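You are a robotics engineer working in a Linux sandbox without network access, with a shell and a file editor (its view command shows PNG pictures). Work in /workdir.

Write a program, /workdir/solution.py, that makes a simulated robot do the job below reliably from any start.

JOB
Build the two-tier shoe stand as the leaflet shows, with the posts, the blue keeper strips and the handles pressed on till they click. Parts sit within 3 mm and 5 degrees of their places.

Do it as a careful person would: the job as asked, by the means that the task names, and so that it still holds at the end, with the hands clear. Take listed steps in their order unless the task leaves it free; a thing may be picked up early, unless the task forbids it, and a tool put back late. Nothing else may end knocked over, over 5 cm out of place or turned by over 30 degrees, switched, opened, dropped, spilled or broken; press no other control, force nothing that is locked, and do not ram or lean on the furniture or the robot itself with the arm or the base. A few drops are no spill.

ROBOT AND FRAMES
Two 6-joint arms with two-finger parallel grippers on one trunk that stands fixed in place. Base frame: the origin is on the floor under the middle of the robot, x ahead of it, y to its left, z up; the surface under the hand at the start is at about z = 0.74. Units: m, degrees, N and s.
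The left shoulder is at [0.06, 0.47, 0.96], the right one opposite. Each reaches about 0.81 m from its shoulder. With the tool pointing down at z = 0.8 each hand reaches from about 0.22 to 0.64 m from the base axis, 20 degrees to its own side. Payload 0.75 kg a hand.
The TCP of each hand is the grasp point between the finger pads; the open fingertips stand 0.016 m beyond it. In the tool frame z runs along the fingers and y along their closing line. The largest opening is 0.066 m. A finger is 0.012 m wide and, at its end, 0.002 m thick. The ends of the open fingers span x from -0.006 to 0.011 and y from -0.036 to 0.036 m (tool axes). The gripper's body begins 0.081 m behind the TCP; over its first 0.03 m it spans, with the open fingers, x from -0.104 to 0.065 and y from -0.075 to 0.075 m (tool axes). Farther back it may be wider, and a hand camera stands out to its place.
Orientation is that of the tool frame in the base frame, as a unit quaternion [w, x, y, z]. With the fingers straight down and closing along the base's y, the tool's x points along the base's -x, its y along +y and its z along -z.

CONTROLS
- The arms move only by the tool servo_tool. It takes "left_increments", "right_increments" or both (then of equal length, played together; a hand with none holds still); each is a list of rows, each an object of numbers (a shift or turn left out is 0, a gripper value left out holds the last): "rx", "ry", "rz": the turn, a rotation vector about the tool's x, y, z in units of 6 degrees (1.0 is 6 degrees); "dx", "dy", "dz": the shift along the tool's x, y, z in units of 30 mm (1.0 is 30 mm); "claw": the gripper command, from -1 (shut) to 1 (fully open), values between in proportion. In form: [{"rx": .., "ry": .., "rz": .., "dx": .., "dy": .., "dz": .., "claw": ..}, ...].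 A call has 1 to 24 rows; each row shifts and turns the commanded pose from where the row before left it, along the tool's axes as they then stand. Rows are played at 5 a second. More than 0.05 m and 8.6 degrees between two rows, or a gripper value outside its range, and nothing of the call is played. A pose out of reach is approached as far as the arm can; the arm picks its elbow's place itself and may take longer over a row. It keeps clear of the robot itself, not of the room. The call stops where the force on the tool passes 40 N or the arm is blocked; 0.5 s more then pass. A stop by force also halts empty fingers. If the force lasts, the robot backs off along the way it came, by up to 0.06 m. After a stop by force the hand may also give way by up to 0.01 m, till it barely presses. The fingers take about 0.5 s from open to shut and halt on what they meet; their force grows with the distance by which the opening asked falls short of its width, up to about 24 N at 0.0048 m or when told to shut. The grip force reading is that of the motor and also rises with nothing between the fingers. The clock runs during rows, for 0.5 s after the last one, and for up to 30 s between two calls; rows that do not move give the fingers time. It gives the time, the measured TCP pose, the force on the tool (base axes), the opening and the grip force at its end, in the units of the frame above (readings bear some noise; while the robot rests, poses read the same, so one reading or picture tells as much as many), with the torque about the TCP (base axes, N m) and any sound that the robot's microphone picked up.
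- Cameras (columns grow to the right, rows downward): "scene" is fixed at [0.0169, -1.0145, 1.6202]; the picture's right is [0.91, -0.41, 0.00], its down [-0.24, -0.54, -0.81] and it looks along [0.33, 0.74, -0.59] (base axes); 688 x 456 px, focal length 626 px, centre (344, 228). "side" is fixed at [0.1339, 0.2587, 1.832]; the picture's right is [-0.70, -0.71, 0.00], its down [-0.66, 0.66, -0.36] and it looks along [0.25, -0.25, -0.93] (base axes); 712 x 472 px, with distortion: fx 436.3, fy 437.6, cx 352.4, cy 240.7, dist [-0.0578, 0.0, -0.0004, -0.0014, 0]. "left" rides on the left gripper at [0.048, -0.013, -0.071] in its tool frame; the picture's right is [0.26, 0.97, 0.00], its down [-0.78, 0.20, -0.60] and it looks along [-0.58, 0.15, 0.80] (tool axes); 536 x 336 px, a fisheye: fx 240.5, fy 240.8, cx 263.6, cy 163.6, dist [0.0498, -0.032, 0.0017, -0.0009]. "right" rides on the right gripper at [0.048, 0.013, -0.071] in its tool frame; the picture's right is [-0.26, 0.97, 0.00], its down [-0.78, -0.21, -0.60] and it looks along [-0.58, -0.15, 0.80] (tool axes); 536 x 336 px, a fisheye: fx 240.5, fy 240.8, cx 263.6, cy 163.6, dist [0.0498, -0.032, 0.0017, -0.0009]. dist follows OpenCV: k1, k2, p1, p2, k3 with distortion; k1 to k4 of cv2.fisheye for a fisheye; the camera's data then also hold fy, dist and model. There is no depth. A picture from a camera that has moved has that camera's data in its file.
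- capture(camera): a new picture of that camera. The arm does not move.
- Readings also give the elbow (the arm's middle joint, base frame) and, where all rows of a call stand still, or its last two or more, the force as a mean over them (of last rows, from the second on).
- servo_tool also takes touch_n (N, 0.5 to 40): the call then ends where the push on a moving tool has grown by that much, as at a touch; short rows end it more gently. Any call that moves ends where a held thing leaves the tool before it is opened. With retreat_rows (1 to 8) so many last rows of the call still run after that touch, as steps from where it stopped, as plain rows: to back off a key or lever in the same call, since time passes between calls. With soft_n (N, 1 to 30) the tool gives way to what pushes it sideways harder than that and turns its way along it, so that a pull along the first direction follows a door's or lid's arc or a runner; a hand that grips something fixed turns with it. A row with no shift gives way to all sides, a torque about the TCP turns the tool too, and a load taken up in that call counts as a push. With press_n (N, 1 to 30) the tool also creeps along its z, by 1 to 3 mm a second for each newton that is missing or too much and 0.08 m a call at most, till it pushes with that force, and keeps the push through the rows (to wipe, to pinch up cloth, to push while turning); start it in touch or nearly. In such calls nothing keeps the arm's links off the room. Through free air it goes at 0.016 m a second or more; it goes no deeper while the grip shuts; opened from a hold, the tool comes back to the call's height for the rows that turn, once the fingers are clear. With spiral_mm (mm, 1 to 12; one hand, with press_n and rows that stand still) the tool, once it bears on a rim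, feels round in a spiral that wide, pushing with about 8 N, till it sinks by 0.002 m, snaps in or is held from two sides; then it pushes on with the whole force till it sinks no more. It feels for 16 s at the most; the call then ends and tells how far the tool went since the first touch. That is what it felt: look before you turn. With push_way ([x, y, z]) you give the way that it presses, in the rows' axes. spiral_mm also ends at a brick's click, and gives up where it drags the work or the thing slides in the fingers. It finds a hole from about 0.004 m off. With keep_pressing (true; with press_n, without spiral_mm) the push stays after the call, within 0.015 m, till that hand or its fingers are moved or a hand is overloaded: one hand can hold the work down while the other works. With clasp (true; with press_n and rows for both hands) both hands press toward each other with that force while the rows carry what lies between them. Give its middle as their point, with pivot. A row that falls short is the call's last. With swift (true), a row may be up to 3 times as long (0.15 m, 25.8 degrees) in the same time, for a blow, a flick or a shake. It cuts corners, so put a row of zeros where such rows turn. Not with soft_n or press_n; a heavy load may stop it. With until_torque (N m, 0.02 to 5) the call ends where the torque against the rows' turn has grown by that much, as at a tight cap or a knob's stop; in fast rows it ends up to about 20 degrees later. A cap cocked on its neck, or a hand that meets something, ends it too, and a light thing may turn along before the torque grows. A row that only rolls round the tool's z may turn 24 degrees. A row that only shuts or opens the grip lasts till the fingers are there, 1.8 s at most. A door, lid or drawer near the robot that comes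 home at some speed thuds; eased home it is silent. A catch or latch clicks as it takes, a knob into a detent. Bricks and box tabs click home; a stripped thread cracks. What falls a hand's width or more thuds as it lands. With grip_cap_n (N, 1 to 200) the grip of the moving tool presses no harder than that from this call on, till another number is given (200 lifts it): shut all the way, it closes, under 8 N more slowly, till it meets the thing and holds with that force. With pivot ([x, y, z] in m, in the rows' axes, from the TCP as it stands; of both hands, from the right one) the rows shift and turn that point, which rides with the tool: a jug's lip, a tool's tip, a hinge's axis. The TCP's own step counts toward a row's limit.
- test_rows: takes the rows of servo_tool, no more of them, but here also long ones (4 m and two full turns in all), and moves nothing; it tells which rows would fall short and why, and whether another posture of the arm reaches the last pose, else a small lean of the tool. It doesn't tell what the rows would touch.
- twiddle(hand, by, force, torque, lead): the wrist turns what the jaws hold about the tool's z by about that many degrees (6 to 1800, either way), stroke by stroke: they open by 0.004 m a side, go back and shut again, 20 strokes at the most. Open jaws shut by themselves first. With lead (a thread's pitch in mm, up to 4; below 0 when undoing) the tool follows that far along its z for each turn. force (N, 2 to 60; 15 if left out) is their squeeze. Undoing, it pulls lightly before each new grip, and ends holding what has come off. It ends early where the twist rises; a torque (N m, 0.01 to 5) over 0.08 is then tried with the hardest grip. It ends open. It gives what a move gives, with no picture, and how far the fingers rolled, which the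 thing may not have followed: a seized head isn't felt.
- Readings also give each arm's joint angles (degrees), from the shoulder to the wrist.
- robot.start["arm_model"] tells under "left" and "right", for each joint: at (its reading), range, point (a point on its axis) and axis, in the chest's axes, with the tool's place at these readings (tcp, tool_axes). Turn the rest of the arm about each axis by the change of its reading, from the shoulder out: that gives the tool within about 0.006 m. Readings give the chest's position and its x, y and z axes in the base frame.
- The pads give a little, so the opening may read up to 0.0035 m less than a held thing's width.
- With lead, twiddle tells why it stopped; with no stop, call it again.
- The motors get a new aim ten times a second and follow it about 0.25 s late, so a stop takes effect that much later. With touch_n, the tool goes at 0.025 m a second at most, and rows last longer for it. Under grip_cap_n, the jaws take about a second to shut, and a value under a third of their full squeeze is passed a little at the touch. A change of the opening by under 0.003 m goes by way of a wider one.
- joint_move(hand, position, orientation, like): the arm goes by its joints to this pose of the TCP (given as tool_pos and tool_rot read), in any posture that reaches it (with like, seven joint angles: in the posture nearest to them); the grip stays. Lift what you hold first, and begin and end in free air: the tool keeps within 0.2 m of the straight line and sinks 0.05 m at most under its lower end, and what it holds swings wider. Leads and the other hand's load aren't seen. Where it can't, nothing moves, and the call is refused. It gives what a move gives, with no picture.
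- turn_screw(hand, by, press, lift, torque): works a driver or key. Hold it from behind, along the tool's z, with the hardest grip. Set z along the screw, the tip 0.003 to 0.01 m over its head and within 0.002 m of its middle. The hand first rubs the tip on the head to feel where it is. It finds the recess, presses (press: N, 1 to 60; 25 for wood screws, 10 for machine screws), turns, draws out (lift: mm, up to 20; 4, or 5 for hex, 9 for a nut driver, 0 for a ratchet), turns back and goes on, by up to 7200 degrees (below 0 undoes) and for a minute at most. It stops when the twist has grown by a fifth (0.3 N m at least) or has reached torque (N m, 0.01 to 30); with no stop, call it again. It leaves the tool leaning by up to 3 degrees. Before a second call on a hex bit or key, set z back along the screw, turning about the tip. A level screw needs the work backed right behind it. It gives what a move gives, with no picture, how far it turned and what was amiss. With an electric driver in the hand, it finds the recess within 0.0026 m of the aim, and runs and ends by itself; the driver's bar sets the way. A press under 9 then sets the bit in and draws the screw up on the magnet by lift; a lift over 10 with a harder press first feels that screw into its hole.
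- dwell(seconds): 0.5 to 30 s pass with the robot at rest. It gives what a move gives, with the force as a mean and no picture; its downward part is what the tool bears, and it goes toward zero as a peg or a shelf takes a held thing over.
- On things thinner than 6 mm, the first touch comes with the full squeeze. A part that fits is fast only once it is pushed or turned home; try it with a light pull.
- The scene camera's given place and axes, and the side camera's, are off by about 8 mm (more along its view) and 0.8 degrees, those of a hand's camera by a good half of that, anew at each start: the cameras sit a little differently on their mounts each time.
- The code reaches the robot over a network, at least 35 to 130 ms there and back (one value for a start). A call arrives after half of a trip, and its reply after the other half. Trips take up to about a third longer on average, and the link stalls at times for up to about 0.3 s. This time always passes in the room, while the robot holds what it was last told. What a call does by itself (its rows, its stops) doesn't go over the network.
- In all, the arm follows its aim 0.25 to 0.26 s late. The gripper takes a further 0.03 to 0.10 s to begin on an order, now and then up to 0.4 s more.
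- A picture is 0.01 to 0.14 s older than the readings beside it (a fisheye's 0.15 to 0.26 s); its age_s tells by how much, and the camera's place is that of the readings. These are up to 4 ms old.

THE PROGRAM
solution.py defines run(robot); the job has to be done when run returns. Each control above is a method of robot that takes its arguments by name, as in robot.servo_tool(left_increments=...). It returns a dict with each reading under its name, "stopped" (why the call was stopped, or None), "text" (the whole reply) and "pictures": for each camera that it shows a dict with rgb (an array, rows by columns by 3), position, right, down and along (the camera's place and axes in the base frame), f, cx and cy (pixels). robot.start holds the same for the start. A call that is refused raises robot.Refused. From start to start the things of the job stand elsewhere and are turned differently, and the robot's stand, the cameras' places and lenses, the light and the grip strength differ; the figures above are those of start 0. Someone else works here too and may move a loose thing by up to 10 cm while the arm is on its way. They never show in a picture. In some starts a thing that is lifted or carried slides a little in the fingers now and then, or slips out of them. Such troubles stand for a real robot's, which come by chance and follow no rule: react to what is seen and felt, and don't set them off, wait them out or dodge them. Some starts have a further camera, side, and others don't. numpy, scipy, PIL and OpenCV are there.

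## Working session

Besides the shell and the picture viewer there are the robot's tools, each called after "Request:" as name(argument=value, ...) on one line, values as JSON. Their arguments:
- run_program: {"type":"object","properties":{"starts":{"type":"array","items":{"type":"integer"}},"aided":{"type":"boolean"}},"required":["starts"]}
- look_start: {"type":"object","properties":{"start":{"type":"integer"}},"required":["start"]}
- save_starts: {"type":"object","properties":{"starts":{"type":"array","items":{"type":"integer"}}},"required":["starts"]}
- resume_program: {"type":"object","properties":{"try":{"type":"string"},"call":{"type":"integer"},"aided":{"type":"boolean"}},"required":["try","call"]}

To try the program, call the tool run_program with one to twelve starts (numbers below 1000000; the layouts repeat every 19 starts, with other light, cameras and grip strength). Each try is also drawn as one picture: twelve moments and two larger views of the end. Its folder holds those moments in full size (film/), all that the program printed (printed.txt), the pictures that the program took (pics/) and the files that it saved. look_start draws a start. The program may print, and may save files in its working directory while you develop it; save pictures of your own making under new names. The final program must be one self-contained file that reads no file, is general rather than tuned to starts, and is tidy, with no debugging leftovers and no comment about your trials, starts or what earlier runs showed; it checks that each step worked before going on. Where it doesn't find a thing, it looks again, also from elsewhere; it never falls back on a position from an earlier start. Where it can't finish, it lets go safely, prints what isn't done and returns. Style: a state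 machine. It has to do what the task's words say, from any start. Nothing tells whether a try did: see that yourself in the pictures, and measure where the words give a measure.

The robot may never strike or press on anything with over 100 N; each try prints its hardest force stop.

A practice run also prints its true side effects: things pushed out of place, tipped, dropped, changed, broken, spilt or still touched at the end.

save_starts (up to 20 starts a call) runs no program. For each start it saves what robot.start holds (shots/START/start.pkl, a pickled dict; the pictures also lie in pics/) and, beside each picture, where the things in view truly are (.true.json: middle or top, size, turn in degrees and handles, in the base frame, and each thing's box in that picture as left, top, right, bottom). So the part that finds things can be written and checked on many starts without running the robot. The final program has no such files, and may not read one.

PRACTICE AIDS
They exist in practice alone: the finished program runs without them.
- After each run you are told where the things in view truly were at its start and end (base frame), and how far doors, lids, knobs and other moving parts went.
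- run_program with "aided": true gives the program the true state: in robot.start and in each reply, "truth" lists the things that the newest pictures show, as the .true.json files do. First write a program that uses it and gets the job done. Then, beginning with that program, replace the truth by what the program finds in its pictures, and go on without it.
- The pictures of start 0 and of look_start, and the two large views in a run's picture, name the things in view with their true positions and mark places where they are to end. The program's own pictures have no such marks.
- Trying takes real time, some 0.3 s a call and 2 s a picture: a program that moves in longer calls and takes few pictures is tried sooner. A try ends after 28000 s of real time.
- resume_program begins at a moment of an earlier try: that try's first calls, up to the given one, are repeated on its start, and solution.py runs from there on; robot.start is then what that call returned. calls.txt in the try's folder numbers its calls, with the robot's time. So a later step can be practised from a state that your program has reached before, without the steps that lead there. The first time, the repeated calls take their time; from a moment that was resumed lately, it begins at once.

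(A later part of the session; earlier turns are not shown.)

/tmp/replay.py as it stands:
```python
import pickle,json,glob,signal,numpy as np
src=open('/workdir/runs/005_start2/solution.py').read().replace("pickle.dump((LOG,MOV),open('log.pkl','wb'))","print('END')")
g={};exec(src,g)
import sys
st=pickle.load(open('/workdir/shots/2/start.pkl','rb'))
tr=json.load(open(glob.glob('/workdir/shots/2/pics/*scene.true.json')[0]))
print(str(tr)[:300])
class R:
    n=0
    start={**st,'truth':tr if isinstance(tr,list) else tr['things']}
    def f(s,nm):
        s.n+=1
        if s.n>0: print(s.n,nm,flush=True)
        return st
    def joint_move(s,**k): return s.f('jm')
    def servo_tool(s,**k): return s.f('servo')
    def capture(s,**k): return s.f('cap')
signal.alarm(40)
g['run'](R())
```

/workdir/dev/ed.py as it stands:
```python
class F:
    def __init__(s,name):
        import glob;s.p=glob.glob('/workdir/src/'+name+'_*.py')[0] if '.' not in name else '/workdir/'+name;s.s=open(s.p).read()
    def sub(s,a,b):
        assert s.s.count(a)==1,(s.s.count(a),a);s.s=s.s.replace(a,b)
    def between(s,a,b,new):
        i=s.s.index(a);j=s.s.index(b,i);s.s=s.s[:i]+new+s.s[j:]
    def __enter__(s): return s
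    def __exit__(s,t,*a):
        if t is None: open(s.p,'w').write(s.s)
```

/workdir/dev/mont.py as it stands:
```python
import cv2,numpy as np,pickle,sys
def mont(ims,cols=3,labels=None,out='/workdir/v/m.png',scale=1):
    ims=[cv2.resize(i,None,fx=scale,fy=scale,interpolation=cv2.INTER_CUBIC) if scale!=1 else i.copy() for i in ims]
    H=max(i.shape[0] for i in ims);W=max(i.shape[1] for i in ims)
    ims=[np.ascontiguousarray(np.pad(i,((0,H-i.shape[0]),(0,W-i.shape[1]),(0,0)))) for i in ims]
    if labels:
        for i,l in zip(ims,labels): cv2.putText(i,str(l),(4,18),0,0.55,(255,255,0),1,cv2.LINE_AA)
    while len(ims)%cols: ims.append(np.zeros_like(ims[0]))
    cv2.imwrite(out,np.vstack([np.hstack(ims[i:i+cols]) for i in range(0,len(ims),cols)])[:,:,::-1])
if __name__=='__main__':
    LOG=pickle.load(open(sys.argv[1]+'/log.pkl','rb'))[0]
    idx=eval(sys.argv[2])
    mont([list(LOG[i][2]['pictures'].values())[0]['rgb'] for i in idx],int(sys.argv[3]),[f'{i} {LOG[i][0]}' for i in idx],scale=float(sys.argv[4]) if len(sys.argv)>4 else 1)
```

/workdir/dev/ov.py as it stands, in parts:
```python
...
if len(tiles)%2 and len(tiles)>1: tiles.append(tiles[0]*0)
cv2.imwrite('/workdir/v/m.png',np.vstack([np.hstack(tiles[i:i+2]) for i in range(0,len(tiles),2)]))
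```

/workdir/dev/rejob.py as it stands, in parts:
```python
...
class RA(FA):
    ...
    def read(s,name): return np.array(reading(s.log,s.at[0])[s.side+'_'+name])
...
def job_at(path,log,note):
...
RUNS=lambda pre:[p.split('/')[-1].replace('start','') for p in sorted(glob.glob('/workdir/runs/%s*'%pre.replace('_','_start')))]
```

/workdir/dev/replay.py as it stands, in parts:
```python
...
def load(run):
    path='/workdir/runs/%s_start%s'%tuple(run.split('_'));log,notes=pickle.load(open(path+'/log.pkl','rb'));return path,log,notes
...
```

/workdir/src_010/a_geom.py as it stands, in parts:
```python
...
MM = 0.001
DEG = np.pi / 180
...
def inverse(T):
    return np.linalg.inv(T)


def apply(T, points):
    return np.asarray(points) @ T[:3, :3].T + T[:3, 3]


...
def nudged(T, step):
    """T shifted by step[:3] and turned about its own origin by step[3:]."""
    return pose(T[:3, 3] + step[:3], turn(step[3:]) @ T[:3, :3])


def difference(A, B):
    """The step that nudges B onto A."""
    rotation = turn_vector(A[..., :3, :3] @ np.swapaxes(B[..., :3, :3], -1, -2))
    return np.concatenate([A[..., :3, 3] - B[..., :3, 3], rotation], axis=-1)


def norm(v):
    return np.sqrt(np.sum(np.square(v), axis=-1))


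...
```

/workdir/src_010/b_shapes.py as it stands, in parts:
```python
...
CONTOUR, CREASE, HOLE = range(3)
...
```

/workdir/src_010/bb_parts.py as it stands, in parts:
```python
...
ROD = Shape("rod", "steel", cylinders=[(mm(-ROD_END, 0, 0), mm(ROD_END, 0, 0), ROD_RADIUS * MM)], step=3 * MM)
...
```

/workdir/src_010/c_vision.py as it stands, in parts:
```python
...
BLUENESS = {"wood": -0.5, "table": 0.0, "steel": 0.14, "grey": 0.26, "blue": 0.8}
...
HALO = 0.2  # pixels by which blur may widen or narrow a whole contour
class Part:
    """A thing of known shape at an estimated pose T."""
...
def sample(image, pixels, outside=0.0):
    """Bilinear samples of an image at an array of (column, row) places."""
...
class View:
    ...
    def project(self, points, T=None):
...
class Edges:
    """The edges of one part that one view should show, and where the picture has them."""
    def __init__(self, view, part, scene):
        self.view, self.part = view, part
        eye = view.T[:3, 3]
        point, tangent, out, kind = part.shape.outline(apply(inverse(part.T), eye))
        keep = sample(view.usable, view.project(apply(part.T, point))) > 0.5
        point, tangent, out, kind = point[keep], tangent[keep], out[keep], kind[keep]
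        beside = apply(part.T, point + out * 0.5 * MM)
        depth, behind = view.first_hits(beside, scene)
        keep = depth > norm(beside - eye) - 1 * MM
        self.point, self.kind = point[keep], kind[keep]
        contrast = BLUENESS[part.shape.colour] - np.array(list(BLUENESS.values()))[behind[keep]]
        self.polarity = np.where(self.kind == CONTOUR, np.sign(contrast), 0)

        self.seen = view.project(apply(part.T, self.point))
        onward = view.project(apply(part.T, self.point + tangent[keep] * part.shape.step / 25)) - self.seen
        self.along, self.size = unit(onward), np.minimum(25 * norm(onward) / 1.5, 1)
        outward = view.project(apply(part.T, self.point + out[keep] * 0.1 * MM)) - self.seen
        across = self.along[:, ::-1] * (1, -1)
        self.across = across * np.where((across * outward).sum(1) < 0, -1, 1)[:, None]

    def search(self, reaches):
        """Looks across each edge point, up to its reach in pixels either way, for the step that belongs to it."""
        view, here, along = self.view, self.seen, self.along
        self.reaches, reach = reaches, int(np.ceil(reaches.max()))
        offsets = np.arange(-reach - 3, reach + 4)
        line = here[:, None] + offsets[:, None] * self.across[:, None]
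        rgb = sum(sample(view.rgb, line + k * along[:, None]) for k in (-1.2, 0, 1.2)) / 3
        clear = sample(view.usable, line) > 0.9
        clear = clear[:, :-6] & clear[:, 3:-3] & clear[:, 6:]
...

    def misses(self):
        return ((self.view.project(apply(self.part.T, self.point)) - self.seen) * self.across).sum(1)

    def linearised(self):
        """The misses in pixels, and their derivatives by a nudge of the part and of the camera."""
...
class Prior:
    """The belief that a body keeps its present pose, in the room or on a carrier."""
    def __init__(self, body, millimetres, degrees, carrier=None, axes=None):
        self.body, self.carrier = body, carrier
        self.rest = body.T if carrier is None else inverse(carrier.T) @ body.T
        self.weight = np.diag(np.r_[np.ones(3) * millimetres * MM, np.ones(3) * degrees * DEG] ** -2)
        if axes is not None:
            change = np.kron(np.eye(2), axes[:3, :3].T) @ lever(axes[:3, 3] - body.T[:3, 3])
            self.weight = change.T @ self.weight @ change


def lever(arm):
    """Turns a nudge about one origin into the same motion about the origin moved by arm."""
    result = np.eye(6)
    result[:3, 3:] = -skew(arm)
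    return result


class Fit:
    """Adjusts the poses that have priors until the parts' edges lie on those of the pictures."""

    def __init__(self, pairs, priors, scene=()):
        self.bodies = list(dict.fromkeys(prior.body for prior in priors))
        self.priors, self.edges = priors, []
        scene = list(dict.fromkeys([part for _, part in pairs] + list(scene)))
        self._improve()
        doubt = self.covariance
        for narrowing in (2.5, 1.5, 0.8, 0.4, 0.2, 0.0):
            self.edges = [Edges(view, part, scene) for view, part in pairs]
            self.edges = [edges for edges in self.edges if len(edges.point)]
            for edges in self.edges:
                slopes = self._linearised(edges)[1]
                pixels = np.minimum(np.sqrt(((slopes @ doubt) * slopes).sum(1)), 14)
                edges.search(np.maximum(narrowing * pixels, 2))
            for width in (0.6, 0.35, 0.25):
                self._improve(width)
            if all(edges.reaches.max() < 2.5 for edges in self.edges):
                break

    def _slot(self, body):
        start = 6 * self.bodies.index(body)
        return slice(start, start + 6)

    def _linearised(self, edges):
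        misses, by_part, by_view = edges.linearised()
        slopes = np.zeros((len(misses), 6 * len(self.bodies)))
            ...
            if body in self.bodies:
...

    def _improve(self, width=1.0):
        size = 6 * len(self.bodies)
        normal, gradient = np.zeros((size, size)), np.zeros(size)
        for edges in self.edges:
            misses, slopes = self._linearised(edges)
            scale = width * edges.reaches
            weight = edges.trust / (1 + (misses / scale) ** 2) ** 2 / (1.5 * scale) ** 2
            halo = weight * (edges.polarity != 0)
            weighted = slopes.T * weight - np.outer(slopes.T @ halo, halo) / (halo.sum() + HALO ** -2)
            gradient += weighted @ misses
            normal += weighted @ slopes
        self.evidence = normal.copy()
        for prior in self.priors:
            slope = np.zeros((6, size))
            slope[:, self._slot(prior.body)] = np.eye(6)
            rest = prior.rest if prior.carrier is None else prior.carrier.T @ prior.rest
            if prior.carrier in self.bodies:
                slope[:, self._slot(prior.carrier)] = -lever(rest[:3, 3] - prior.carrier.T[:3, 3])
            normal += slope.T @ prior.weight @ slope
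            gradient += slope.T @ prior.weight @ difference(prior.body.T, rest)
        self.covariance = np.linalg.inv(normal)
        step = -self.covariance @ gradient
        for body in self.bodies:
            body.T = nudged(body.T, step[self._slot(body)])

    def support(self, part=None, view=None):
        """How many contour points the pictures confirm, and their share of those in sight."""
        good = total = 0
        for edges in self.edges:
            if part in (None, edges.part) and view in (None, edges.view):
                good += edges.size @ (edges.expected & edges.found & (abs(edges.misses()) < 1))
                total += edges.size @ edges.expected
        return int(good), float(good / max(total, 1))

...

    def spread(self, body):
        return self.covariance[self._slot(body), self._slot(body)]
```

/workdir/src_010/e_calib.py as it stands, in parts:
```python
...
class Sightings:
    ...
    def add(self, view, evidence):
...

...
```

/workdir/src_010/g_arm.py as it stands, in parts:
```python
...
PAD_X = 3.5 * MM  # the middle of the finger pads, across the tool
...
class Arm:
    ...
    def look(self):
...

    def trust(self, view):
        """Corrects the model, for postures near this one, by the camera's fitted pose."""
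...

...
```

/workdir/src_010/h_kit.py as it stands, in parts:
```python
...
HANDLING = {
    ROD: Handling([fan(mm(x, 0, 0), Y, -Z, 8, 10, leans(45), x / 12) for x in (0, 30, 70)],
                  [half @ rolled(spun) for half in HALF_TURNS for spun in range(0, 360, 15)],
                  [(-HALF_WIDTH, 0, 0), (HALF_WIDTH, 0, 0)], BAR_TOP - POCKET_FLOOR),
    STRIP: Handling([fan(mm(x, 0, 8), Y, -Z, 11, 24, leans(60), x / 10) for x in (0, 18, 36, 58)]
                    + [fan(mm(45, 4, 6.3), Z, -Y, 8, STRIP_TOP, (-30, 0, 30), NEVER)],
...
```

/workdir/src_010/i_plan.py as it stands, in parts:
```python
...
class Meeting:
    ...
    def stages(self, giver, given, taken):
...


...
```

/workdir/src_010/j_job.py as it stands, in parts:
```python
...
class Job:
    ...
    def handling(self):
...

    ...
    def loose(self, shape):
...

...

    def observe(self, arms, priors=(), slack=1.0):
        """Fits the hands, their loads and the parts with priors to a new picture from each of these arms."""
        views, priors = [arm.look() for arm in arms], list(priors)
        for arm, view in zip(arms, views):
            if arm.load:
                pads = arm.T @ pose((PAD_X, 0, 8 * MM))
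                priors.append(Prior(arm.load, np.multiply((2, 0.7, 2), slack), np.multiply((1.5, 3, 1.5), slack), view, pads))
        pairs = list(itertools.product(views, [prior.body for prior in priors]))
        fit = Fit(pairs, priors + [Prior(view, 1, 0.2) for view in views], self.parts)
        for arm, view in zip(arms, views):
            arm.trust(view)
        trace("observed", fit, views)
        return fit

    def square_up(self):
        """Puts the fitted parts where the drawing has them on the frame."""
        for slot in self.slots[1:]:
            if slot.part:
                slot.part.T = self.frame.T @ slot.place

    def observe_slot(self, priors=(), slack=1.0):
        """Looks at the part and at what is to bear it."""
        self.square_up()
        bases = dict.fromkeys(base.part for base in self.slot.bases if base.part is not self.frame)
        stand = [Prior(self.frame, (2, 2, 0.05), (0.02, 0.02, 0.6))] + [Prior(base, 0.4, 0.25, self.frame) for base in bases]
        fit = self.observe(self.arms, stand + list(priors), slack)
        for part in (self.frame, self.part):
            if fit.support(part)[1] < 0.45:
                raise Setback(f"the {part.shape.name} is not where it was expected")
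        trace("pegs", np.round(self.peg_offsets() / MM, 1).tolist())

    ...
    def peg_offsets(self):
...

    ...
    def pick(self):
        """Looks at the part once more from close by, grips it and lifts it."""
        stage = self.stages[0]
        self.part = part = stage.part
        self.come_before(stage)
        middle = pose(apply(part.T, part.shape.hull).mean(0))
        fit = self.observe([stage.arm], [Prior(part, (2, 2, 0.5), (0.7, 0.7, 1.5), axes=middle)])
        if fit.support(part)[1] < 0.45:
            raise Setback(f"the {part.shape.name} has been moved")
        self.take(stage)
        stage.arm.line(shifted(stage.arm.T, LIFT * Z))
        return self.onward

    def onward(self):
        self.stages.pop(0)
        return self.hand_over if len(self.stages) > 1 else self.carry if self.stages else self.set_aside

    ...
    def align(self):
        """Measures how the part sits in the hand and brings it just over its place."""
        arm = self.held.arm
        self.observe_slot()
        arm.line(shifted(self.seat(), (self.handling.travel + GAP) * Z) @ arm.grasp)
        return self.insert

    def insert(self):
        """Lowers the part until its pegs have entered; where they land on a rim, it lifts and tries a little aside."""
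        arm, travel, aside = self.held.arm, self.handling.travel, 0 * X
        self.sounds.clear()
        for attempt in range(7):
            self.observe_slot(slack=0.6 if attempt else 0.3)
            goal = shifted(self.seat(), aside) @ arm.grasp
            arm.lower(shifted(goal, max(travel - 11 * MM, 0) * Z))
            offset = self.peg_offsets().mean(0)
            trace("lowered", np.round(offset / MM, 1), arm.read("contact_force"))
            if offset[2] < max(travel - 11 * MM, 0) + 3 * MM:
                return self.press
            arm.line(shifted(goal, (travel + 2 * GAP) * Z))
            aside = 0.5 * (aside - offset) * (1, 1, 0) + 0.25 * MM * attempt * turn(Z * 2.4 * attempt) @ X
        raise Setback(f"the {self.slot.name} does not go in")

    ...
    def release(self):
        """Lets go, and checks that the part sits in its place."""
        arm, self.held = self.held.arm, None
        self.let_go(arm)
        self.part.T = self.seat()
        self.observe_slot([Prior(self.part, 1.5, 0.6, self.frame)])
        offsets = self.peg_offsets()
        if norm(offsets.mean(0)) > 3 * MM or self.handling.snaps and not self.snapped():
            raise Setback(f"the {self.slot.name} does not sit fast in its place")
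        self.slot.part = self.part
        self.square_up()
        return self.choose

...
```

```bash
cd /workdir; export OMP_NUM_THREADS=1 OPENBLAS_NUM_THREADS=1; cat > /tmp/a.py <<'E'
exec(open('/workdir/dev/rejob.py').read())
trace=lambda*a:None
data=[]
for run in RUNS('010'):
    path,log,notes=load(run);seen=set()
    for n in notes:
        if n[1]=='align' and 'rod' in n[2]['slot'] and n[2]['slot'] not in seen:
            seen.add(n[2]['slot']);j=job_at(path,log,n);got=[]
            def trace(*a):
                if a[0]=='observed': got.append(a)
            try: j.observe_slot()
            except Setback: pass
            fit,views=got[0][1:];rod=j.part;out=[]
            sh=np.arange(-8,8.1,.5)*MM
            for e in fit.edges:
                if e.part is not rod: continue
                k=abs(e.point[:,0])>.161
                if k.sum()<3: continue
                px=e.view.project(apply(rod.T,e.point[k]+sh[:,None,None]*X))
                g=norm(sample(e.view.rgb,px+e.across[k])-sample(e.view.rgb,px-e.across[k]))
                m=np.minimum(g,.35)@e.size[k]/.35
                o=''.join('.123456789ABCDEFGHIJKLMNOP'[int(x+.5)] for x in m-m.min());out.append(o[:16]+' '+o[16]+' '+o[17:]+'  ')
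            w=views[[a.load is rod for a in j.arms].index(True)]
            reg=w.light[230:320,170:240] if j.arms[0].load else w.light[230:320,296:366]
            print(run[4:],n[2]['slot'][::10],'%.2f'%np.percentile(reg,99.5),*out[::-1])
E
python3 /tmp/a.py
```

```text
57 l1 1.17 .....1453.....56 6 44432111111..111  
57 l2 1.21 ....2441...1.... 4 5554421111111111   2222222222222333 3 22222211111.....  
57 l3 1.21 21121..111..11.2 5 223421111111.1.1  
57 l4 1.24 2654311122.11222 4 53322111111.....  
57 u1 1.20 ..1122321.111247 6 7412222234444443  
57 u2 1.23 4221...11..11344 3 5542221111111222  
57 u3 1.13 11...11333342255 3 .1111...11223432  
57 u4 1.22 233221..11222588 8 8554333233344555  
58 l1 1.18 2222223554433335 8 A9611223331....1   ...1111222223333 3 3333333333322222  
58 l2 1.16 2221111111....25 6 5211....11111211  
58 l3 1.20 1111111111113456 7 53211....1124432  
58 l4 1.24 .112123335544337 7 8523466212221121   33222211...12233 3 3444333332222222  
58 u1 1.20 1233211111..1257 7 6321.1112221...1  
58 u2 1.18 4533232113566666 6 42...11.12322221  
58 u3 1.12 22331..1.111.123 1 1342111245532221  
61 l1 1.23 4544444433333333 3 456776653211....   2333332221..1233 3 33333223322211..  
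61 l2 1.03 4455553322222444 4 421..1..111.111.   ..11112334556666 6 6666555443332222  
61 l3 1.23 .1111211......12 3 34332211.1..1111   333222221..12333 3 3444443333332222  
61 l4 1.29 5444566656775567 8 985333332111....   1111112223333444 4 44444321.....111  
61 u1 1.21 321..25775222222 3 3331112222222222   ..11122222222222 2 2222211.........  
61 u2 1.22 .....1122111..25 7 7322332234443333   1111111222222222 2 2221111.........  
61 u3 1.05 3...1...23221.17 7 8311132232212221   4444444433333333 3 322111111111....  
61 u4 1.18 11111..1.1135679 9 868875421.......   ..11123344444444 4 4444444443332222  
62 l1 0.50 2112112211..2455 5 5322222212332111  
62 l2 0.55 ...2233312322324 4 3332223333333333  
62 l3 0.55 11132235432.1.14 5 5465422222111...  
62 l4 0.55 111112222..12345 7 6322223455443333   ................ . ................  
69 l1 1.15 2222222345532225 6 741.1121.....134  
69 l2 1.18 1........11.1255 5 3245664333344445  
69 l3 1.17 334211...1334435 7 8534454322222322  
69 l4 1.21 11121111.1334433 3 2233345555555544  
69 u1 1.19 2221221111112257 6 7431...11111211.  
69 u2 1.15 3333454433333369 8 741.1123321....1  
69 u3 1.13 22....12321..256 6 6422234433333322  
69 u4 1.27 1......1111..123 3 3222334443344444   .1111111111111.. . .....11111222222  
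73 l1 0.98 1......111233224 7 8532223321111111   2222222222333322 2 222221111111....  
73 l2 0.95 2122222223442234 8 763333332111..11   1111222222222222 2 222222211111....  
73 l3 1.16 1122333112443.13 3 21111211121...11  
73 l4 1.14 4323334454356768 8 876554343332121.  
73 u1 1.08 3323332234AA6445 6 8774433322111...   ..11111111111111 1 1111............  
73 u2 1.11 .11212446654335A 8 9633234543121245  
73 u3 1.04 1.25648733224644 5 6654555544545544   5555544433322111 1 1...............  
73 u4 0.91 2.......13311127 9 9543344455433333   111............. . ................  
74 l1 1.21 2221...122224566 5 5566654333333333  
74 l2 1.32 3442.11....12224 7 7535543212221111  
74 l3 1.23 2233223333444459 8 4377323211..111.  
74 l4 1.28 111...1111111124 4 334322111.....11  
75 l1 1.21 2321111.1..11246 8 7753121111111233  
75 l2 1.02 .22321......1115 7 7656554322223323  
75 l3 1.29 1........1211113 5 4321223322211112  
```

```bash
cd /workdir; export OMP_NUM_THREADS=1 OPENBLAS_NUM_THREADS=1; cat > /tmp/a.py <<'E'
exec(open('/workdir/dev/rejob.py').read())
data=[]
for run in RUNS('010'):
    path,log,notes=load(run);seen=set()
    for n in notes:
        if n[1]=='align' and 'rod' in n[2]['slot'] and n[2]['slot'] not in seen:
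            seen.add(n[2]['slot']);j=job_at(path,log,n);got=[]
            def trace(*a):
                if a[0]=='observed': got.append(a)
            try: j.observe_slot()
            except Setback: pass
            fit,views=got[0][1:];rod=j.part
            w=views[[a.load is rod for a in j.arms].index(False)]
            data.append((run[4:]+n[2]['slot'][::10],w,rod.T,[(p.shape.name,p.T) for p in j.parts if p is not rod]))
pickle.dump(data,open('/tmp/rodends.pkl','wb'))
E
python3 /tmp/a.py; cat > /tmp/b.py <<'E'
exec(open('/workdir/dev/rejob.py').read())
data=pickle.load(open('/tmp/rodends.pkl','rb'));tiles=[]
for name,v,T,sc in data:
    if name not in '57l1 57l4 57u2 58l1 58u3 61l1 61l3 61u1 62l2 62l3 69l2 69l4 73l2 73l3 73u1 73u2 73u3 74l4'.split(): continue
    ends=apply(T,[[.157,0,0],[-.157,0,0]]);c=v.project(ends[np.argmin(norm(ends-v.T[:3,3]))])
    g=np.stack(np.meshgrid(np.arange(-31,31,.25),np.arange(-31,31,.25)),-1)+c
    a=np.clip(sample(v.rgb,g)*210,0,255).astype(np.uint8)
    rod=Part(ROD,T);e=Edges(v,rod,[rod])
    b=np.clip(128-sample(v.redness+.4*v.blueness,g)*2000,0,255).astype(np.uint8)[...,None].repeat(3,2)
    for p in (e.seen-c+31)*4: cv2.circle(a,tuple(int(x) for x in p),1,(255,0,0),-1)
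    cv2.putText(a,name,(3,15),0,.5,(255,255,0),1);tiles.append(np.hstack([a,b]))
cv2.imwrite('/workdir/v/m.png',np.vstack([np.hstack(tiles[i:i+3]) for i in range(0,18,3)])[...,::-1])
E
python3 /tmp/b.py
```

```text
(no output)
```

View /workdir/v/m.png

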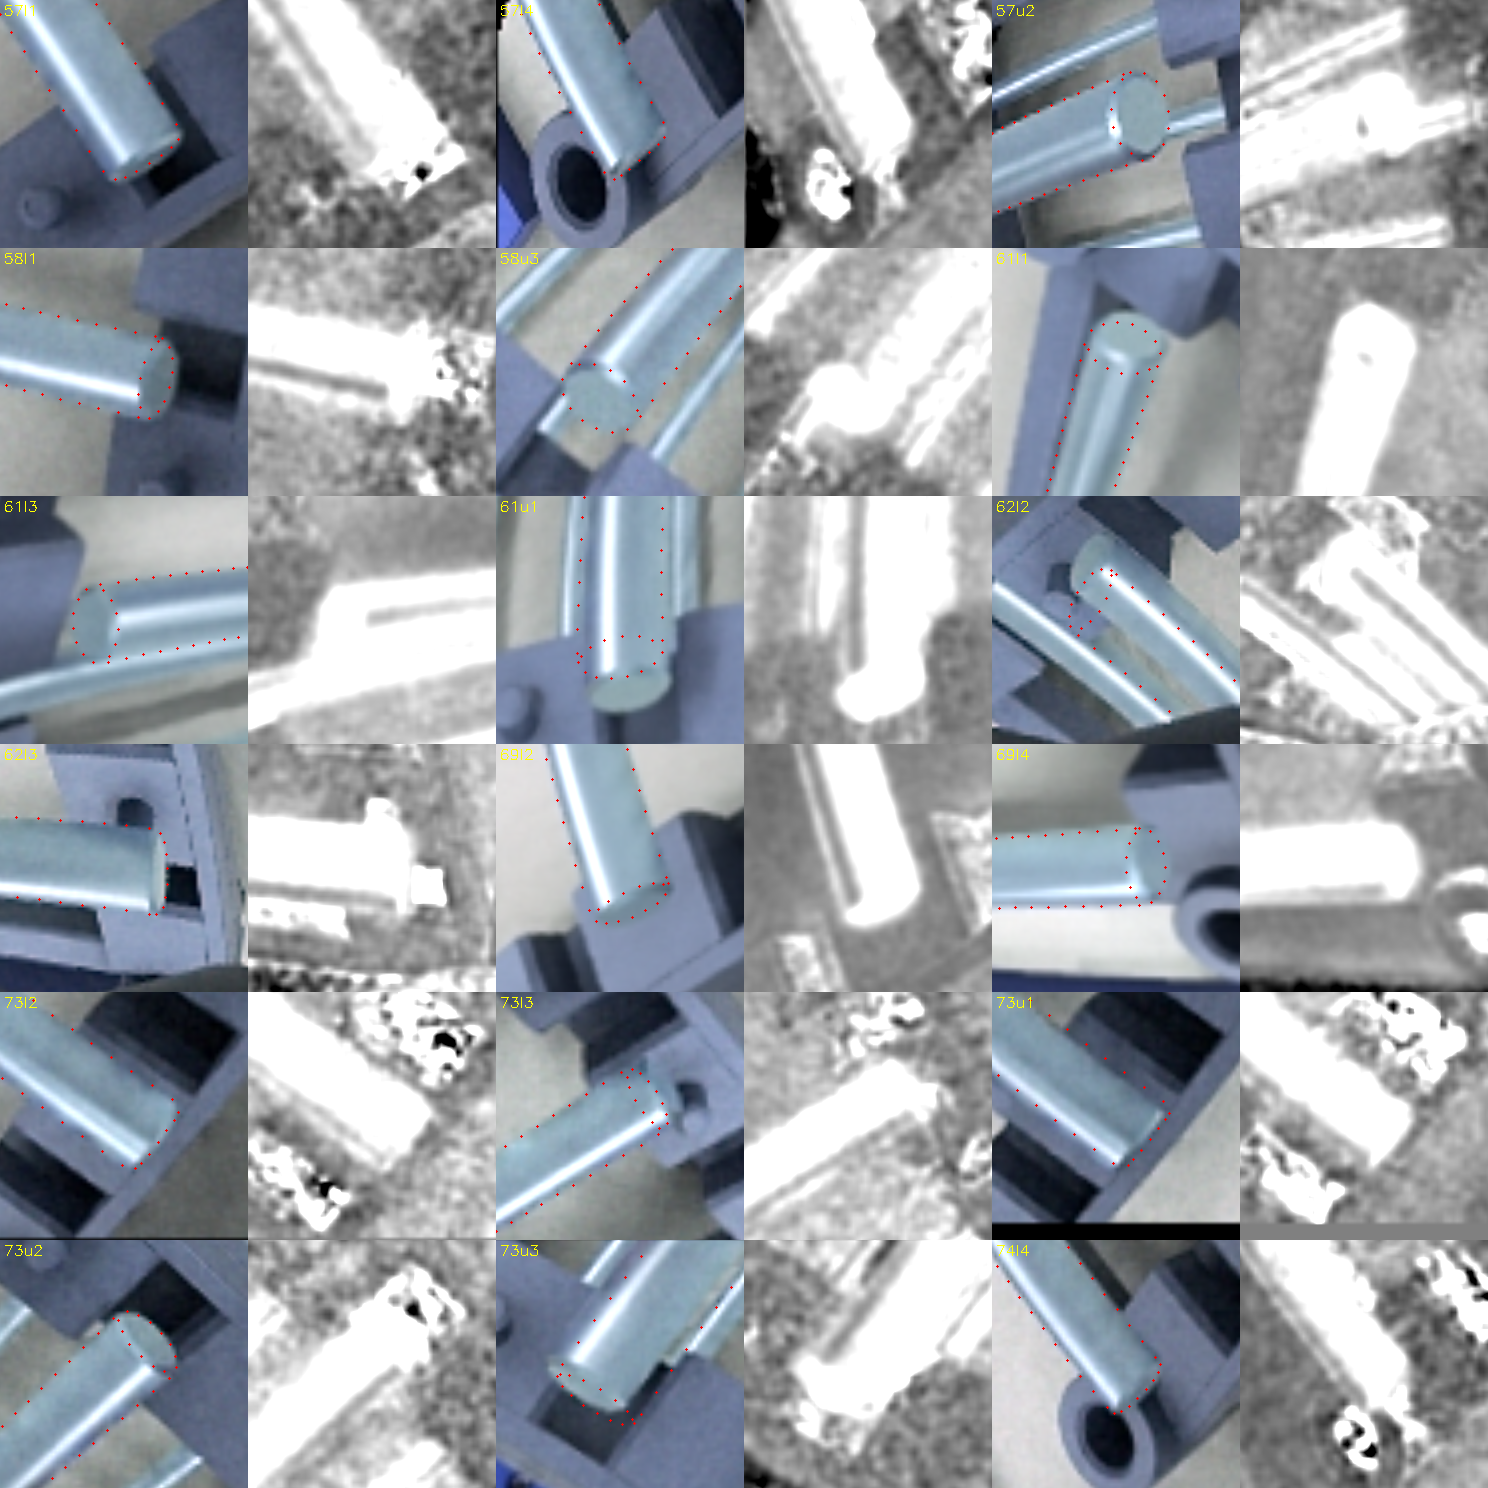

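```bash
cd /workdir; export OMP_NUM_THREADS=1 OPENBLAS_NUM_THREADS=1; cat > dev/cases.py <<'E'
# collects recorded observations -> /tmp/cases.pkl (run, note index, state, slot)
exec(open('/workdir/dev/rejob.py').read())
class Got(Exception): pass
def replay(run,k,before=None,cache={}):
    if run not in cache: cache.clear();cache[run]=load(run)
    path,log,notes=cache[run];n=notes[k];j=job_at(path,log,n);got=[]
    globals()['trace']=lambda*a: got.append(a) if a[0]=='observed' else None
    if n[1]=='pick':
        st=j.stages[0];st.part=min([p for sh in HANDLING for p in j.loose(sh)],key=lambda p:norm(apply(p.T,p.shape.skin)-st.T[:3,3]).min());j.part=st.part
    if n[1]=='release': j.let_go=lambda a:setattr(a,'load',None)
    j.come_before=j.travel=lambda*a:None
    def stop(*a,**k): raise Got()
    j.take=stop
    for a in j.arms: a.line=a.lower=stop
    if before: before(j)
    ok=True
    try: getattr(j,n[1])()
    except Got: pass
    except Setback: ok=False
    return j,got[-1][1],got[-1][2],ok
def cases(pre,states):
    for run in RUNS(pre):
        notes=load(run)[2];seen=set()
        for k,n in enumerate(notes):
            if n[1] in states and (n[1],n[2]['slot']) not in seen: seen.add((n[1],n[2]['slot']));yield run,k,n[1],n[2]['slot']
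E
cat > /tmp/a.py <<'E'
exec(open('/workdir/dev/cases.py').read())
rows=[]
for run,k,state,slot in cases('010',('release','insert','pick')):
    if 'rod' not in slot: continue
    j,fit,views,ok=replay(run,k)
    if fit.support(j.part)[1]<.6: continue
    for e in fit.edges:
        if e.part is not j.part: continue
        v=e.view;px=v.project(apply(e.part.T,e.point));line=px[:,None]+np.arange(-8,8.1,1)[:,None]*e.across[:,None]
        rgb=sum(sample(v.rgb,line+q*e.along[:,None]) for q in(-1.2,0,1.2))/3
        rng=norm(apply(e.part.T,e.point)-v.T[:3,3])
        for i in np.where(e.expected)[0]: rows.append((int(run[4:]),e.polarity[i],rng[i],e.found[i],e.misses()[i],rgb[i]))
pickle.dump(rows,open('/tmp/steel.pkl','wb'));print(len(rows))
E
python3 /tmp/a.py; cat > /tmp/b.py <<'E'
exec(open('/workdir/dev/env.py').read())
rows=pickle.load(open('/tmp/steel.pkl','rb'));run,pol,rng,found,miss,rgb=map(np.array,zip(*rows))
cols=[];r=np.random.default_rng(0)
for p in (1,-1):
  for lo,hi in((0,.12),(.12,.2),(.2,1)):
    k=(pol==p)&(rng>lo)&(rng<hi);good=found&(abs(miss)<1);print(p,lo,k.sum(),'found %.2f good %.2f'%(found[k].mean(),good[k].mean()),'miss %.2f %.2f'%(miss[k&found].mean(),miss[k&found].std()))
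    for kk in (k&good,k&~good):
        cols+=[rgb[np.sort(r.choice(np.where(kk)[0],100))],np.zeros((100,1,3))]
cv2.imwrite('v/m.png',cv2.resize(np.clip(np.hstack(cols)*210,0,255).astype(np.uint8),None,fx=7,fy=6,interpolation=0)[...,::-1])
E
python3 /tmp/b.py
```

```text
14919
1 0 1291 found 0.94 good 0.89 miss 0.21 0.42
1 0.12 8550 found 0.98 good 0.91 miss 0.09 0.56
1 0.2 3186 found 0.98 good 0.88 miss 0.03 0.64
-1 0 88 found 0.59 good 0.56 miss -0.32 0.43
-1 0.12 1173 found 0.30 good 0.22 miss 0.21 0.97
-1 0.2 631 found 0.38 good 0.25 miss 0.62 0.89
```

View /workdir/v/m.png

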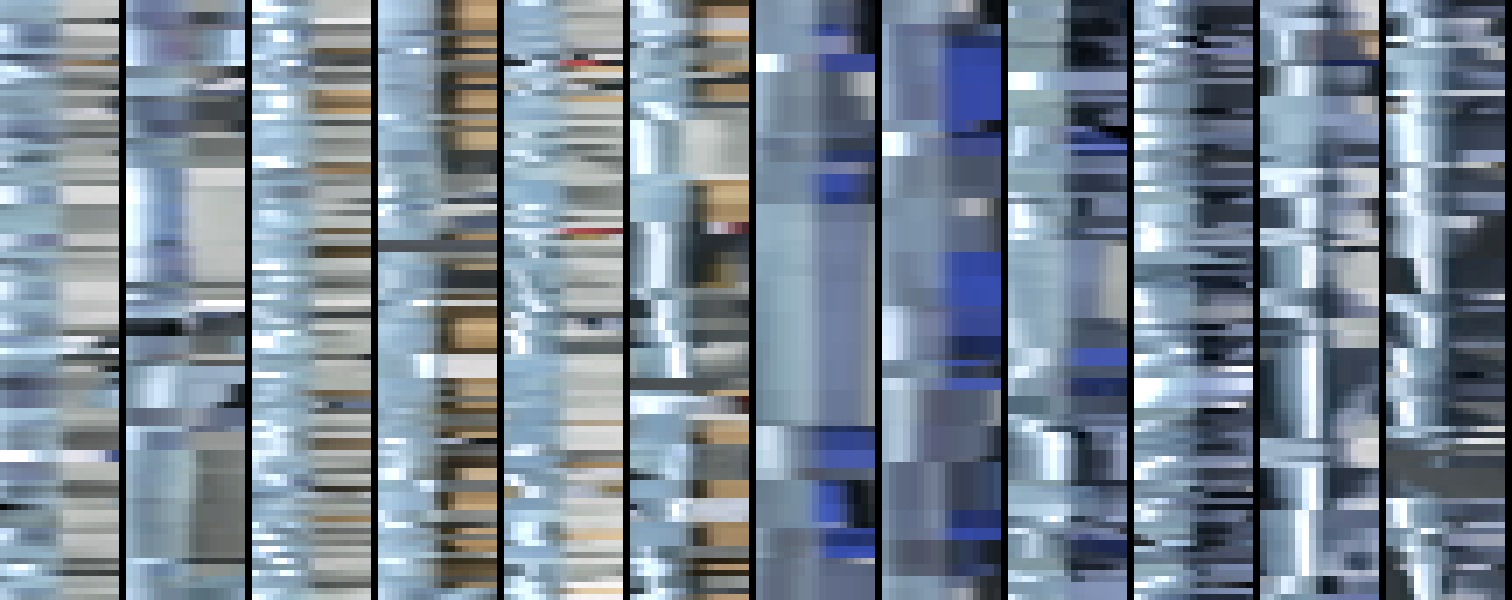

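```bash
cd /workdir; export OMP_NUM_THREADS=1 OPENBLAS_NUM_THREADS=1; cat > /tmp/e.py <<'E'
exec(open('dev/ed.py').read())
with F('c') as f:
    f.between('    def search(self, reaches):','    def misses(self):','''    def steps(self, reach):
        """Across each edge point, pixel by pixel: how steep the picture is, and whether that can be this edge."""
        view, colour = self.view, self.part.shape.colour
        line = self.seen[:, None] + np.arange(-reach - 3, reach + 4)[:, None] * self.across[:, None]
        rgb = sum(sample(view.rgb, line + k * self.along[:, None]) for k in (-1.2, 0, 1.2)) / 3
        clear = sample(view.usable, line) > 0.9
        clear = clear[:, :-6] & clear[:, 3:-3] & clear[:, 6:]
        own, polarity = BLUENESS[colour], self.polarity[:, None]
        self.expected = clear[:, reach] & (self.polarity != 0)
        inside = sample(view.blueness, line - 0.5 * self.across[:, None])
        inside = np.where(abs(inside[:, :-6] - own) < abs(inside[:, 2:-4] - own), inside[:, :-6], inside[:, 2:-4])
        matches = abs(inside - own) < 0.03 + 0.35 * abs(own)
        if matches[:, reach].sum() > 10:
            own = np.median(inside[:, reach][matches[:, reach]])
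        signal = rgb @ (0.5, 0.5, -np.exp(-0.75 * own)) * polarity / abs(1 - np.exp(-own))
        if colour == "steel":
            signal = np.where(polarity < 0, rgb @ (1.7, -5, 1.7), signal)
        signal = np.where(polarity, signal, 2 * rgb.mean(2))
        slope = (2 * (signal[:, 3:-1] - signal[:, 1:-3]) + signal[:, 4:] - signal[:, :-4]) / 3
        slope = np.where(polarity, slope, abs(slope))
        left, middle, right = slope[:, :-2], slope[:, 1:-1], slope[:, 2:]
        valid = (middle >= left) & (middle > right) & (middle > 0.12) & clear & (matches | (polarity == 0))
        between = np.clip(0.5 * (right - left) / np.maximum(2 * middle - left - right, 1e-6), -0.5, 0.5)
        return np.arange(-reach, reach + 1) + between, valid * np.minimum(middle, 0.5)

    def appeal(self, reach, blur):
        """Across each edge point, pixel by pixel: how strong a fitting step lies about there."""
        offsets, strengths = self.steps(reach)
        nearness = np.exp(-((offsets[:, None] - np.arange(-reach, reach + 1)[:, None]) / blur) ** 2)
        return np.float32((strengths[:, None] * nearness).max(2) * (self.size * self.sureness)[:, None])

    def search(self, reaches):
        """Looks across each edge point, up to its reach in pixels either way, for the step that belongs to it."""
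        self.reaches = reaches
        offsets, strengths = self.steps(int(np.ceil(reaches.max())))
        stretch = offsets.round() / reaches[:, None]
        strengths = strengths * (abs(stretch) <= 1) * ((self.polarity != 0) | (reaches <= 4))[:, None]
        best = np.arange(len(reaches)), (strengths * np.exp(-0.9 * stretch ** 2)).argmax(1)
        self.found = strengths[best] > 0
        self.seen = self.seen + offsets[best][:, None] * self.across
        self.trust = np.minimum(strengths[best] / 0.4, 1) ** 2 * self.sureness

''')
    f.sub('''np.sign(contrast), 0)
''','''np.sign(contrast), 0)
        self.sureness = np.where((self.polarity != 0) | (self.kind == HOLE), 1, 0.4)
''')
    f.sub('''class Fit:
''','''def seek(prior, views, scene):
    """Moves a part to the best of many poses that its prior allows, going by its whole outline at once."""
    part, random = prior.body, np.random.default_rng(0)
    spread = np.linalg.inv(prior.weight)
    for reach, blur in ((30, 4), (20, 2.5), (12, 1.5)):
        all_edges = [edges for edges in (Edges(view, part, scene) for view in views) if len(edges.point)]
        tables = [(edges.linearised()[1], edges.appeal(reach, blur)) for edges in all_edges]
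        best, width = np.zeros((1, 6)), spread * (blur / 4) ** 2
        for _ in range(5):
            steps = np.vstack([best, random.choice(best, 500) + random.multivariate_normal(np.zeros(6), width, 500)])
            strayed = steps + difference(part.T, prior.pose())
            score = -0.25 * ((strayed @ prior.weight) * strayed).sum(1)
            for slopes, appeal in tables:
                score += sample(appeal, np.dstack(np.broadcast_arrays(steps @ slopes.T + reach, range(len(slopes))))).sum(1)
            best = steps[np.argsort(-score)[:25]]
            width = np.cov(best.T) / 2 + spread / 1e4
        part.T = nudged(part.T, best[0])


class Fit:
''')
    f.sub('''            self.weight = change.T @ self.weight @ change
''','''            self.weight = change.T @ self.weight @ change

    def pose(self):
        return self.rest if self.carrier is None else self.carrier.T @ self.rest
''')
    f.sub('''            rest = prior.rest if prior.carrier is None else prior.carrier.T @ prior.rest
''','''            rest = prior.pose()
''')
E
python3 /tmp/e.py; python3 /tmp/a.py; python3 /tmp/b.py
```

```text
17866
1 0 1955 found 0.88 good 0.81 miss 0.21 0.49
1 0.12 9423 found 0.98 good 0.90 miss 0.09 0.56
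1 0.2 3443 found 0.97 good 0.87 miss 0.03 0.66
-1 0 148 found 0.73 good 0.67 miss -0.27 0.48
-1 0.12 1971 found 0.79 good 0.69 miss 0.26 0.65
-1 0.2 926 found 0.79 good 0.57 miss 0.55 0.75
```

```bash
cd /workdir; export OMP_NUM_THREADS=1 OPENBLAS_NUM_THREADS=1; cat > /tmp/e.py <<'E'
exec(open('dev/ed.py').read())
with F('c') as f:
    f.sub('def __init__(self, pairs, priors, scene=()):','def __init__(self, pairs, priors, scene=(), reach=14):')
    f.sub('''        self._improve()
        doubt = self.covariance
''','''        doubt = np.linalg.inv(self._beliefs()[0])
''')
    f.sub('.sum(1)), 14)','.sum(1)), reach)')
    f.between('    def _improve(self','    def support(','''    def _beliefs(self):
        """The priors' share of the normal equations."""
        normal = gradient = 0
        for prior in self.priors:
            slope = np.zeros((6, 6 * len(self.bodies)))
            slope[:, self._slot(prior.body)] = np.eye(6)
            if prior.carrier in self.bodies:
                slope[:, self._slot(prior.carrier)] = -lever(prior.pose()[:3, 3] - prior.carrier.T[:3, 3])
            normal = normal + slope.T @ prior.weight @ slope
            gradient = gradient + slope.T @ prior.weight @ difference(prior.body.T, prior.pose())
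        return normal, gradient

    def _improve(self, width):
        normal, gradient = self._beliefs()
        self.evidence = np.zeros_like(normal)
        for edges in self.edges:
            misses, slopes = self._linearised(edges)
            scale = width * edges.reaches
            weight = edges.trust / (1 + (misses / scale) ** 2) ** 2 / (1.5 * scale) ** 2
            halo = weight * (edges.polarity != 0)
            weighted = slopes.T * weight - np.outer(slopes.T @ halo, halo) / (halo.sum() + HALO ** -2)
            gradient += weighted @ misses
            self.evidence += weighted @ slopes
        step = -np.linalg.solve(normal + self.evidence, gradient)
        for body in self.bodies:
            body.T = nudged(body.T, step[self._slot(body)])

''')
    f.sub('''
    def spread(self, body):
        return self.covariance[self._slot(body), self._slot(body)]
''','')
with F('j') as f:
    f.between('    def observe(self','    def square_up','''    def observe(self, arms, prior=None, stand=()):
        """Fits the hands, the part and the stand to a new picture from each of these arms."""
        views = [arm.look() for arm in arms]
        if prior is None:
            arm = self.held.arm
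            prior = Prior(self.part, (3, 0.7, 3), (2, 5, 2), views[arms.index(arm)], arm.T @ pose((PAD_X, 0, 8 * MM)))
        priors = [prior, *stand] + [Prior(view, 1, 0.2) for view in views]
        pairs = [(view, known.body) for view in views for known in stand]
        Fit(pairs, priors, self.parts)
        seek(prior, views, self.parts)
        fit = Fit(pairs + [(view, self.part) for view in views], priors, self.parts, reach=2)
        for arm, view in zip(arms, views):
            arm.trust(view)
        trace("observed", fit, views)
        return fit

''')
    f.sub('def observe_slot(self, priors=(), slack=1.0):','def observe_slot(self, prior=None):')
    f.sub('self.observe(self.arms, stand + list(priors), slack)','self.observe(self.arms, prior, stand)')
    f.sub('[Prior(part, (2, 2, 0.5), (0.7, 0.7, 1.5), axes=middle)]','Prior(part, (3, 3, 0.5), (0.7, 0.7, 2), axes=middle)')
    f.sub('self.observe_slot(slack=0.6 if attempt else 0.3)','self.observe_slot()')
    f.sub('[Prior(self.part, 1.5, 0.6, self.frame)]','Prior(self.part, 2, 1, self.frame)')
E
python3 /tmp/e.py; grep -n "spread(" src/*.py; cat > dev/cap.py <<'E'
exec(open('/workdir/dev/cases.py').read())
r=np.random.default_rng(1);res={};t0=time.time();n=0
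for run,k,state,slot in cases(sys.argv[1],('align','hand_over')):
    def pegs(j): return apply(j.part.T,j.handling.pegs) if state=='hand_over' else j.peg_offsets()
    j,fit,views,ok=replay(run,k);ref=pegs(j);errs=[];sup=[fit.support(j.part)]
    for _ in range(2):
        def before(j):
            a=j.held.arm;P=pose((PAD_X,0,.008));d=r.uniform(-1,1,6)*[5*MM,.5*MM,4*MM,2*DEG,7*DEG,2*DEG]
            a.grasp=a.grasp@P@nudged(pose(),d)@inverse(P)
        j2,f2,_,ok2=replay(run,k,before);errs.append(norm(pegs(j2)-ref).max()/MM);sup.append(f2.support(j2.part));n+=1
    res.setdefault(j.part.shape.name+state,[]).extend(errs)
    if max(errs)>.8 or not ok: print(run,k,state,slot,np.round(errs,1),[(a,round(b,2)) for a,b in sup])
for k,v in res.items(): print(k,len(v),'median %.2f  >0.8: %d'%(np.median(v),sum(np.array(v)>.8)))
print((time.time()-t0)/n/1.5)
E
python3 dev/cap.py '010_[56]' > /tmp/o1 & python3 dev/cap.py 010_7 > /tmp/o2; wait; cat /tmp/o1 /tmp/o2
```

```text
010_57 6 align lower rod 1 [1.3 0.2] [(104, 0.85), (107, 0.85), (107, 0.86)]
010_57 58 align lower rod 4 [1.6 1.1] [(102, 0.79), (99, 0.74), (106, 0.82)]
010_57 158 align upper rod 1 [1.5 4. ] [(109, 0.81), (114, 0.83), (104, 0.78)]
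010_57 168 align upper rod 2 [1.6 1.1] [(119, 0.78), (114, 0.77), (122, 0.79)]
010_57 178 align upper rod 3 [3.7 7.4] [(106, 0.74), (107, 0.74), (93, 0.68)]
010_57 188 align upper rod 4 [0.9 0.8] [(166, 0.8), (165, 0.8), (167, 0.81)]
010_58 6 align lower rod 1 [4.4 0.2] [(137, 0.84), (133, 0.84), (138, 0.85)]
010_58 16 align lower rod 2 [2.4 6. ] [(138, 0.98), (140, 0.98), (131, 0.96)]
010_58 26 align lower rod 3 [1.7 0.6] [(198, 0.94), (201, 0.94), (198, 0.95)]
010_58 86 align near left post [0.2 2.6] [(92, 0.81), (88, 0.8), (76, 0.7)]
010_58 128 align upper rod 1 [1.5 1. ] [(125, 0.82), (122, 0.8), (126, 0.81)]
010_58 138 align upper rod 2 [2.3 1.5] [(131, 0.79), (135, 0.8), (132, 0.8)]
010_58 148 align upper rod 3 [1.7 1. ] [(129, 0.82), (130, 0.81), (136, 0.86)]
010_61 6 align lower rod 1 [0.9 1.4] [(147, 0.81), (144, 0.8), (144, 0.8)]
010_61 16 align lower rod 2 [0.9 2.4] [(114, 0.82), (114, 0.8), (112, 0.82)]
010_61 26 align lower rod 3 [0.5 1. ] [(123, 0.83), (119, 0.81), (124, 0.83)]
010_61 120 align left side bar [0.5 1.4] [(210, 0.83), (210, 0.83), (213, 0.84)]
010_61 145 align upper rod 1 [ 7.2 16.5] [(70, 0.75), (64, 0.66), (56, 0.45)]
010_61 186 align upper rod 2 [0.1 5.1] [(54, 0.73), (49, 0.67), (52, 0.7)]
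010_61 196 align upper rod 3 [0.9 1.2] [(106, 0.81), (101, 0.78), (103, 0.79)]
010_61 211 align upper rod 4 [2.1 2. ] [(143, 0.67), (137, 0.65), (143, 0.67)]
010_61 240 hand_over left handle [0.8 0.6] [(130, 0.94), (133, 0.94), (130, 0.95)]
010_62 6 align lower rod 1 [1.4 0.8] [(131, 0.82), (131, 0.83), (130, 0.8)]
010_62 16 align lower rod 2 [0.4 3.5] [(69, 0.97), (69, 0.97), (67, 0.93)]
010_62 43 align lower rod 4 [0.2 1.2] [(53, 0.5), (53, 0.5), (52, 0.51)]
010_69 6 align lower rod 1 [1.6 1.3] [(100, 0.87), (92, 0.84), (99, 0.86)]
010_69 16 align lower rod 2 [0.9 4.7] [(121, 0.88), (118, 0.87), (115, 0.83)]
010_69 36 align lower rod 4 [2.4 4.2] [(129, 0.82), (125, 0.8), (126, 0.83)]
010_69 128 align upper rod 1 [0.1 1.5] [(110, 0.79), (108, 0.78), (103, 0.74)]
010_69 138 align upper rod 2 [1.2 0.9] [(99, 0.82), (99, 0.87), (105, 0.81)]
010_69 148 align upper rod 3 [1.7 0.4] [(128, 0.89), (124, 0.87), (122, 0.85)]
010_69 158 align upper rod 4 [4.9 4.4] [(119, 0.88), (119, 0.86), (111, 0.84)]
rodalign 70 median 1.19  >0.8: 48
keeper stripalign 26 median 0.09  >0.8: 0
postalign 32 median 0.11  >0.8: 1
side barhand_over 6 median 0.13  >0.8: 0
side baralign 16 median 0.14  >0.8: 1
handlehand_over 4 median 0.47  >0.8: 1
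handlealign 8 median 0.18  >0.8: 0
0.3664016753067205
010_73 44 align lower rod 4 [4.2 0. ] [(178, 0.8), (175, 0.77), (177, 0.8)]
010_73 192 align upper rod 3 [26.2 11.4] [(65, 0.89), (47, 0.59), (64, 0.81)]
010_73 210 align upper rod 4 [3.6 0.8] [(42, 0.58), (43, 0.53), (45, 0.6)]
010_73 239 hand_over left handle [0.6 1.5] [(95, 0.99), (93, 0.98), (93, 1.0)]
010_74 6 align lower rod 1 [2. 2.] [(162, 0.89), (168, 0.91), (162, 0.9)]
010_74 26 align lower rod 3 [1.1 0.2] [(100, 0.81), (98, 0.79), (100, 0.81)]
010_74 36 align lower rod 4 [0.3 1.9] [(95, 0.81), (95, 0.81), (94, 0.79)]
010_74 108 align left side bar [1.1 0.4] [(128, 0.91), (115, 0.82), (128, 0.91)]
010_75 12 align lower rod 1 [0.5 3.2] [(160, 0.91), (158, 0.89), (151, 0.86)]
010_75 22 align lower rod 2 [0.4 4.9] [(60, 0.88), (60, 0.88), (58, 0.84)]
010_75 40 align lower rod 3 [0.2 0.9] [(66, 0.73), (65, 0.72), (67, 0.72)]
rodalign 30 median 0.44  >0.8: 11
keeper stripalign 12 median 0.13  >0.8: 0
postalign 16 median 0.15  >0.8: 0
side barhand_over 4 median 0.07  >0.8: 0
side baralign 8 median 0.32  >0.8: 1
handlehand_over 2 median 1.02  >0.8: 1
handlealign 4 median 0.35  >0.8: 0
0.331346265056677
```

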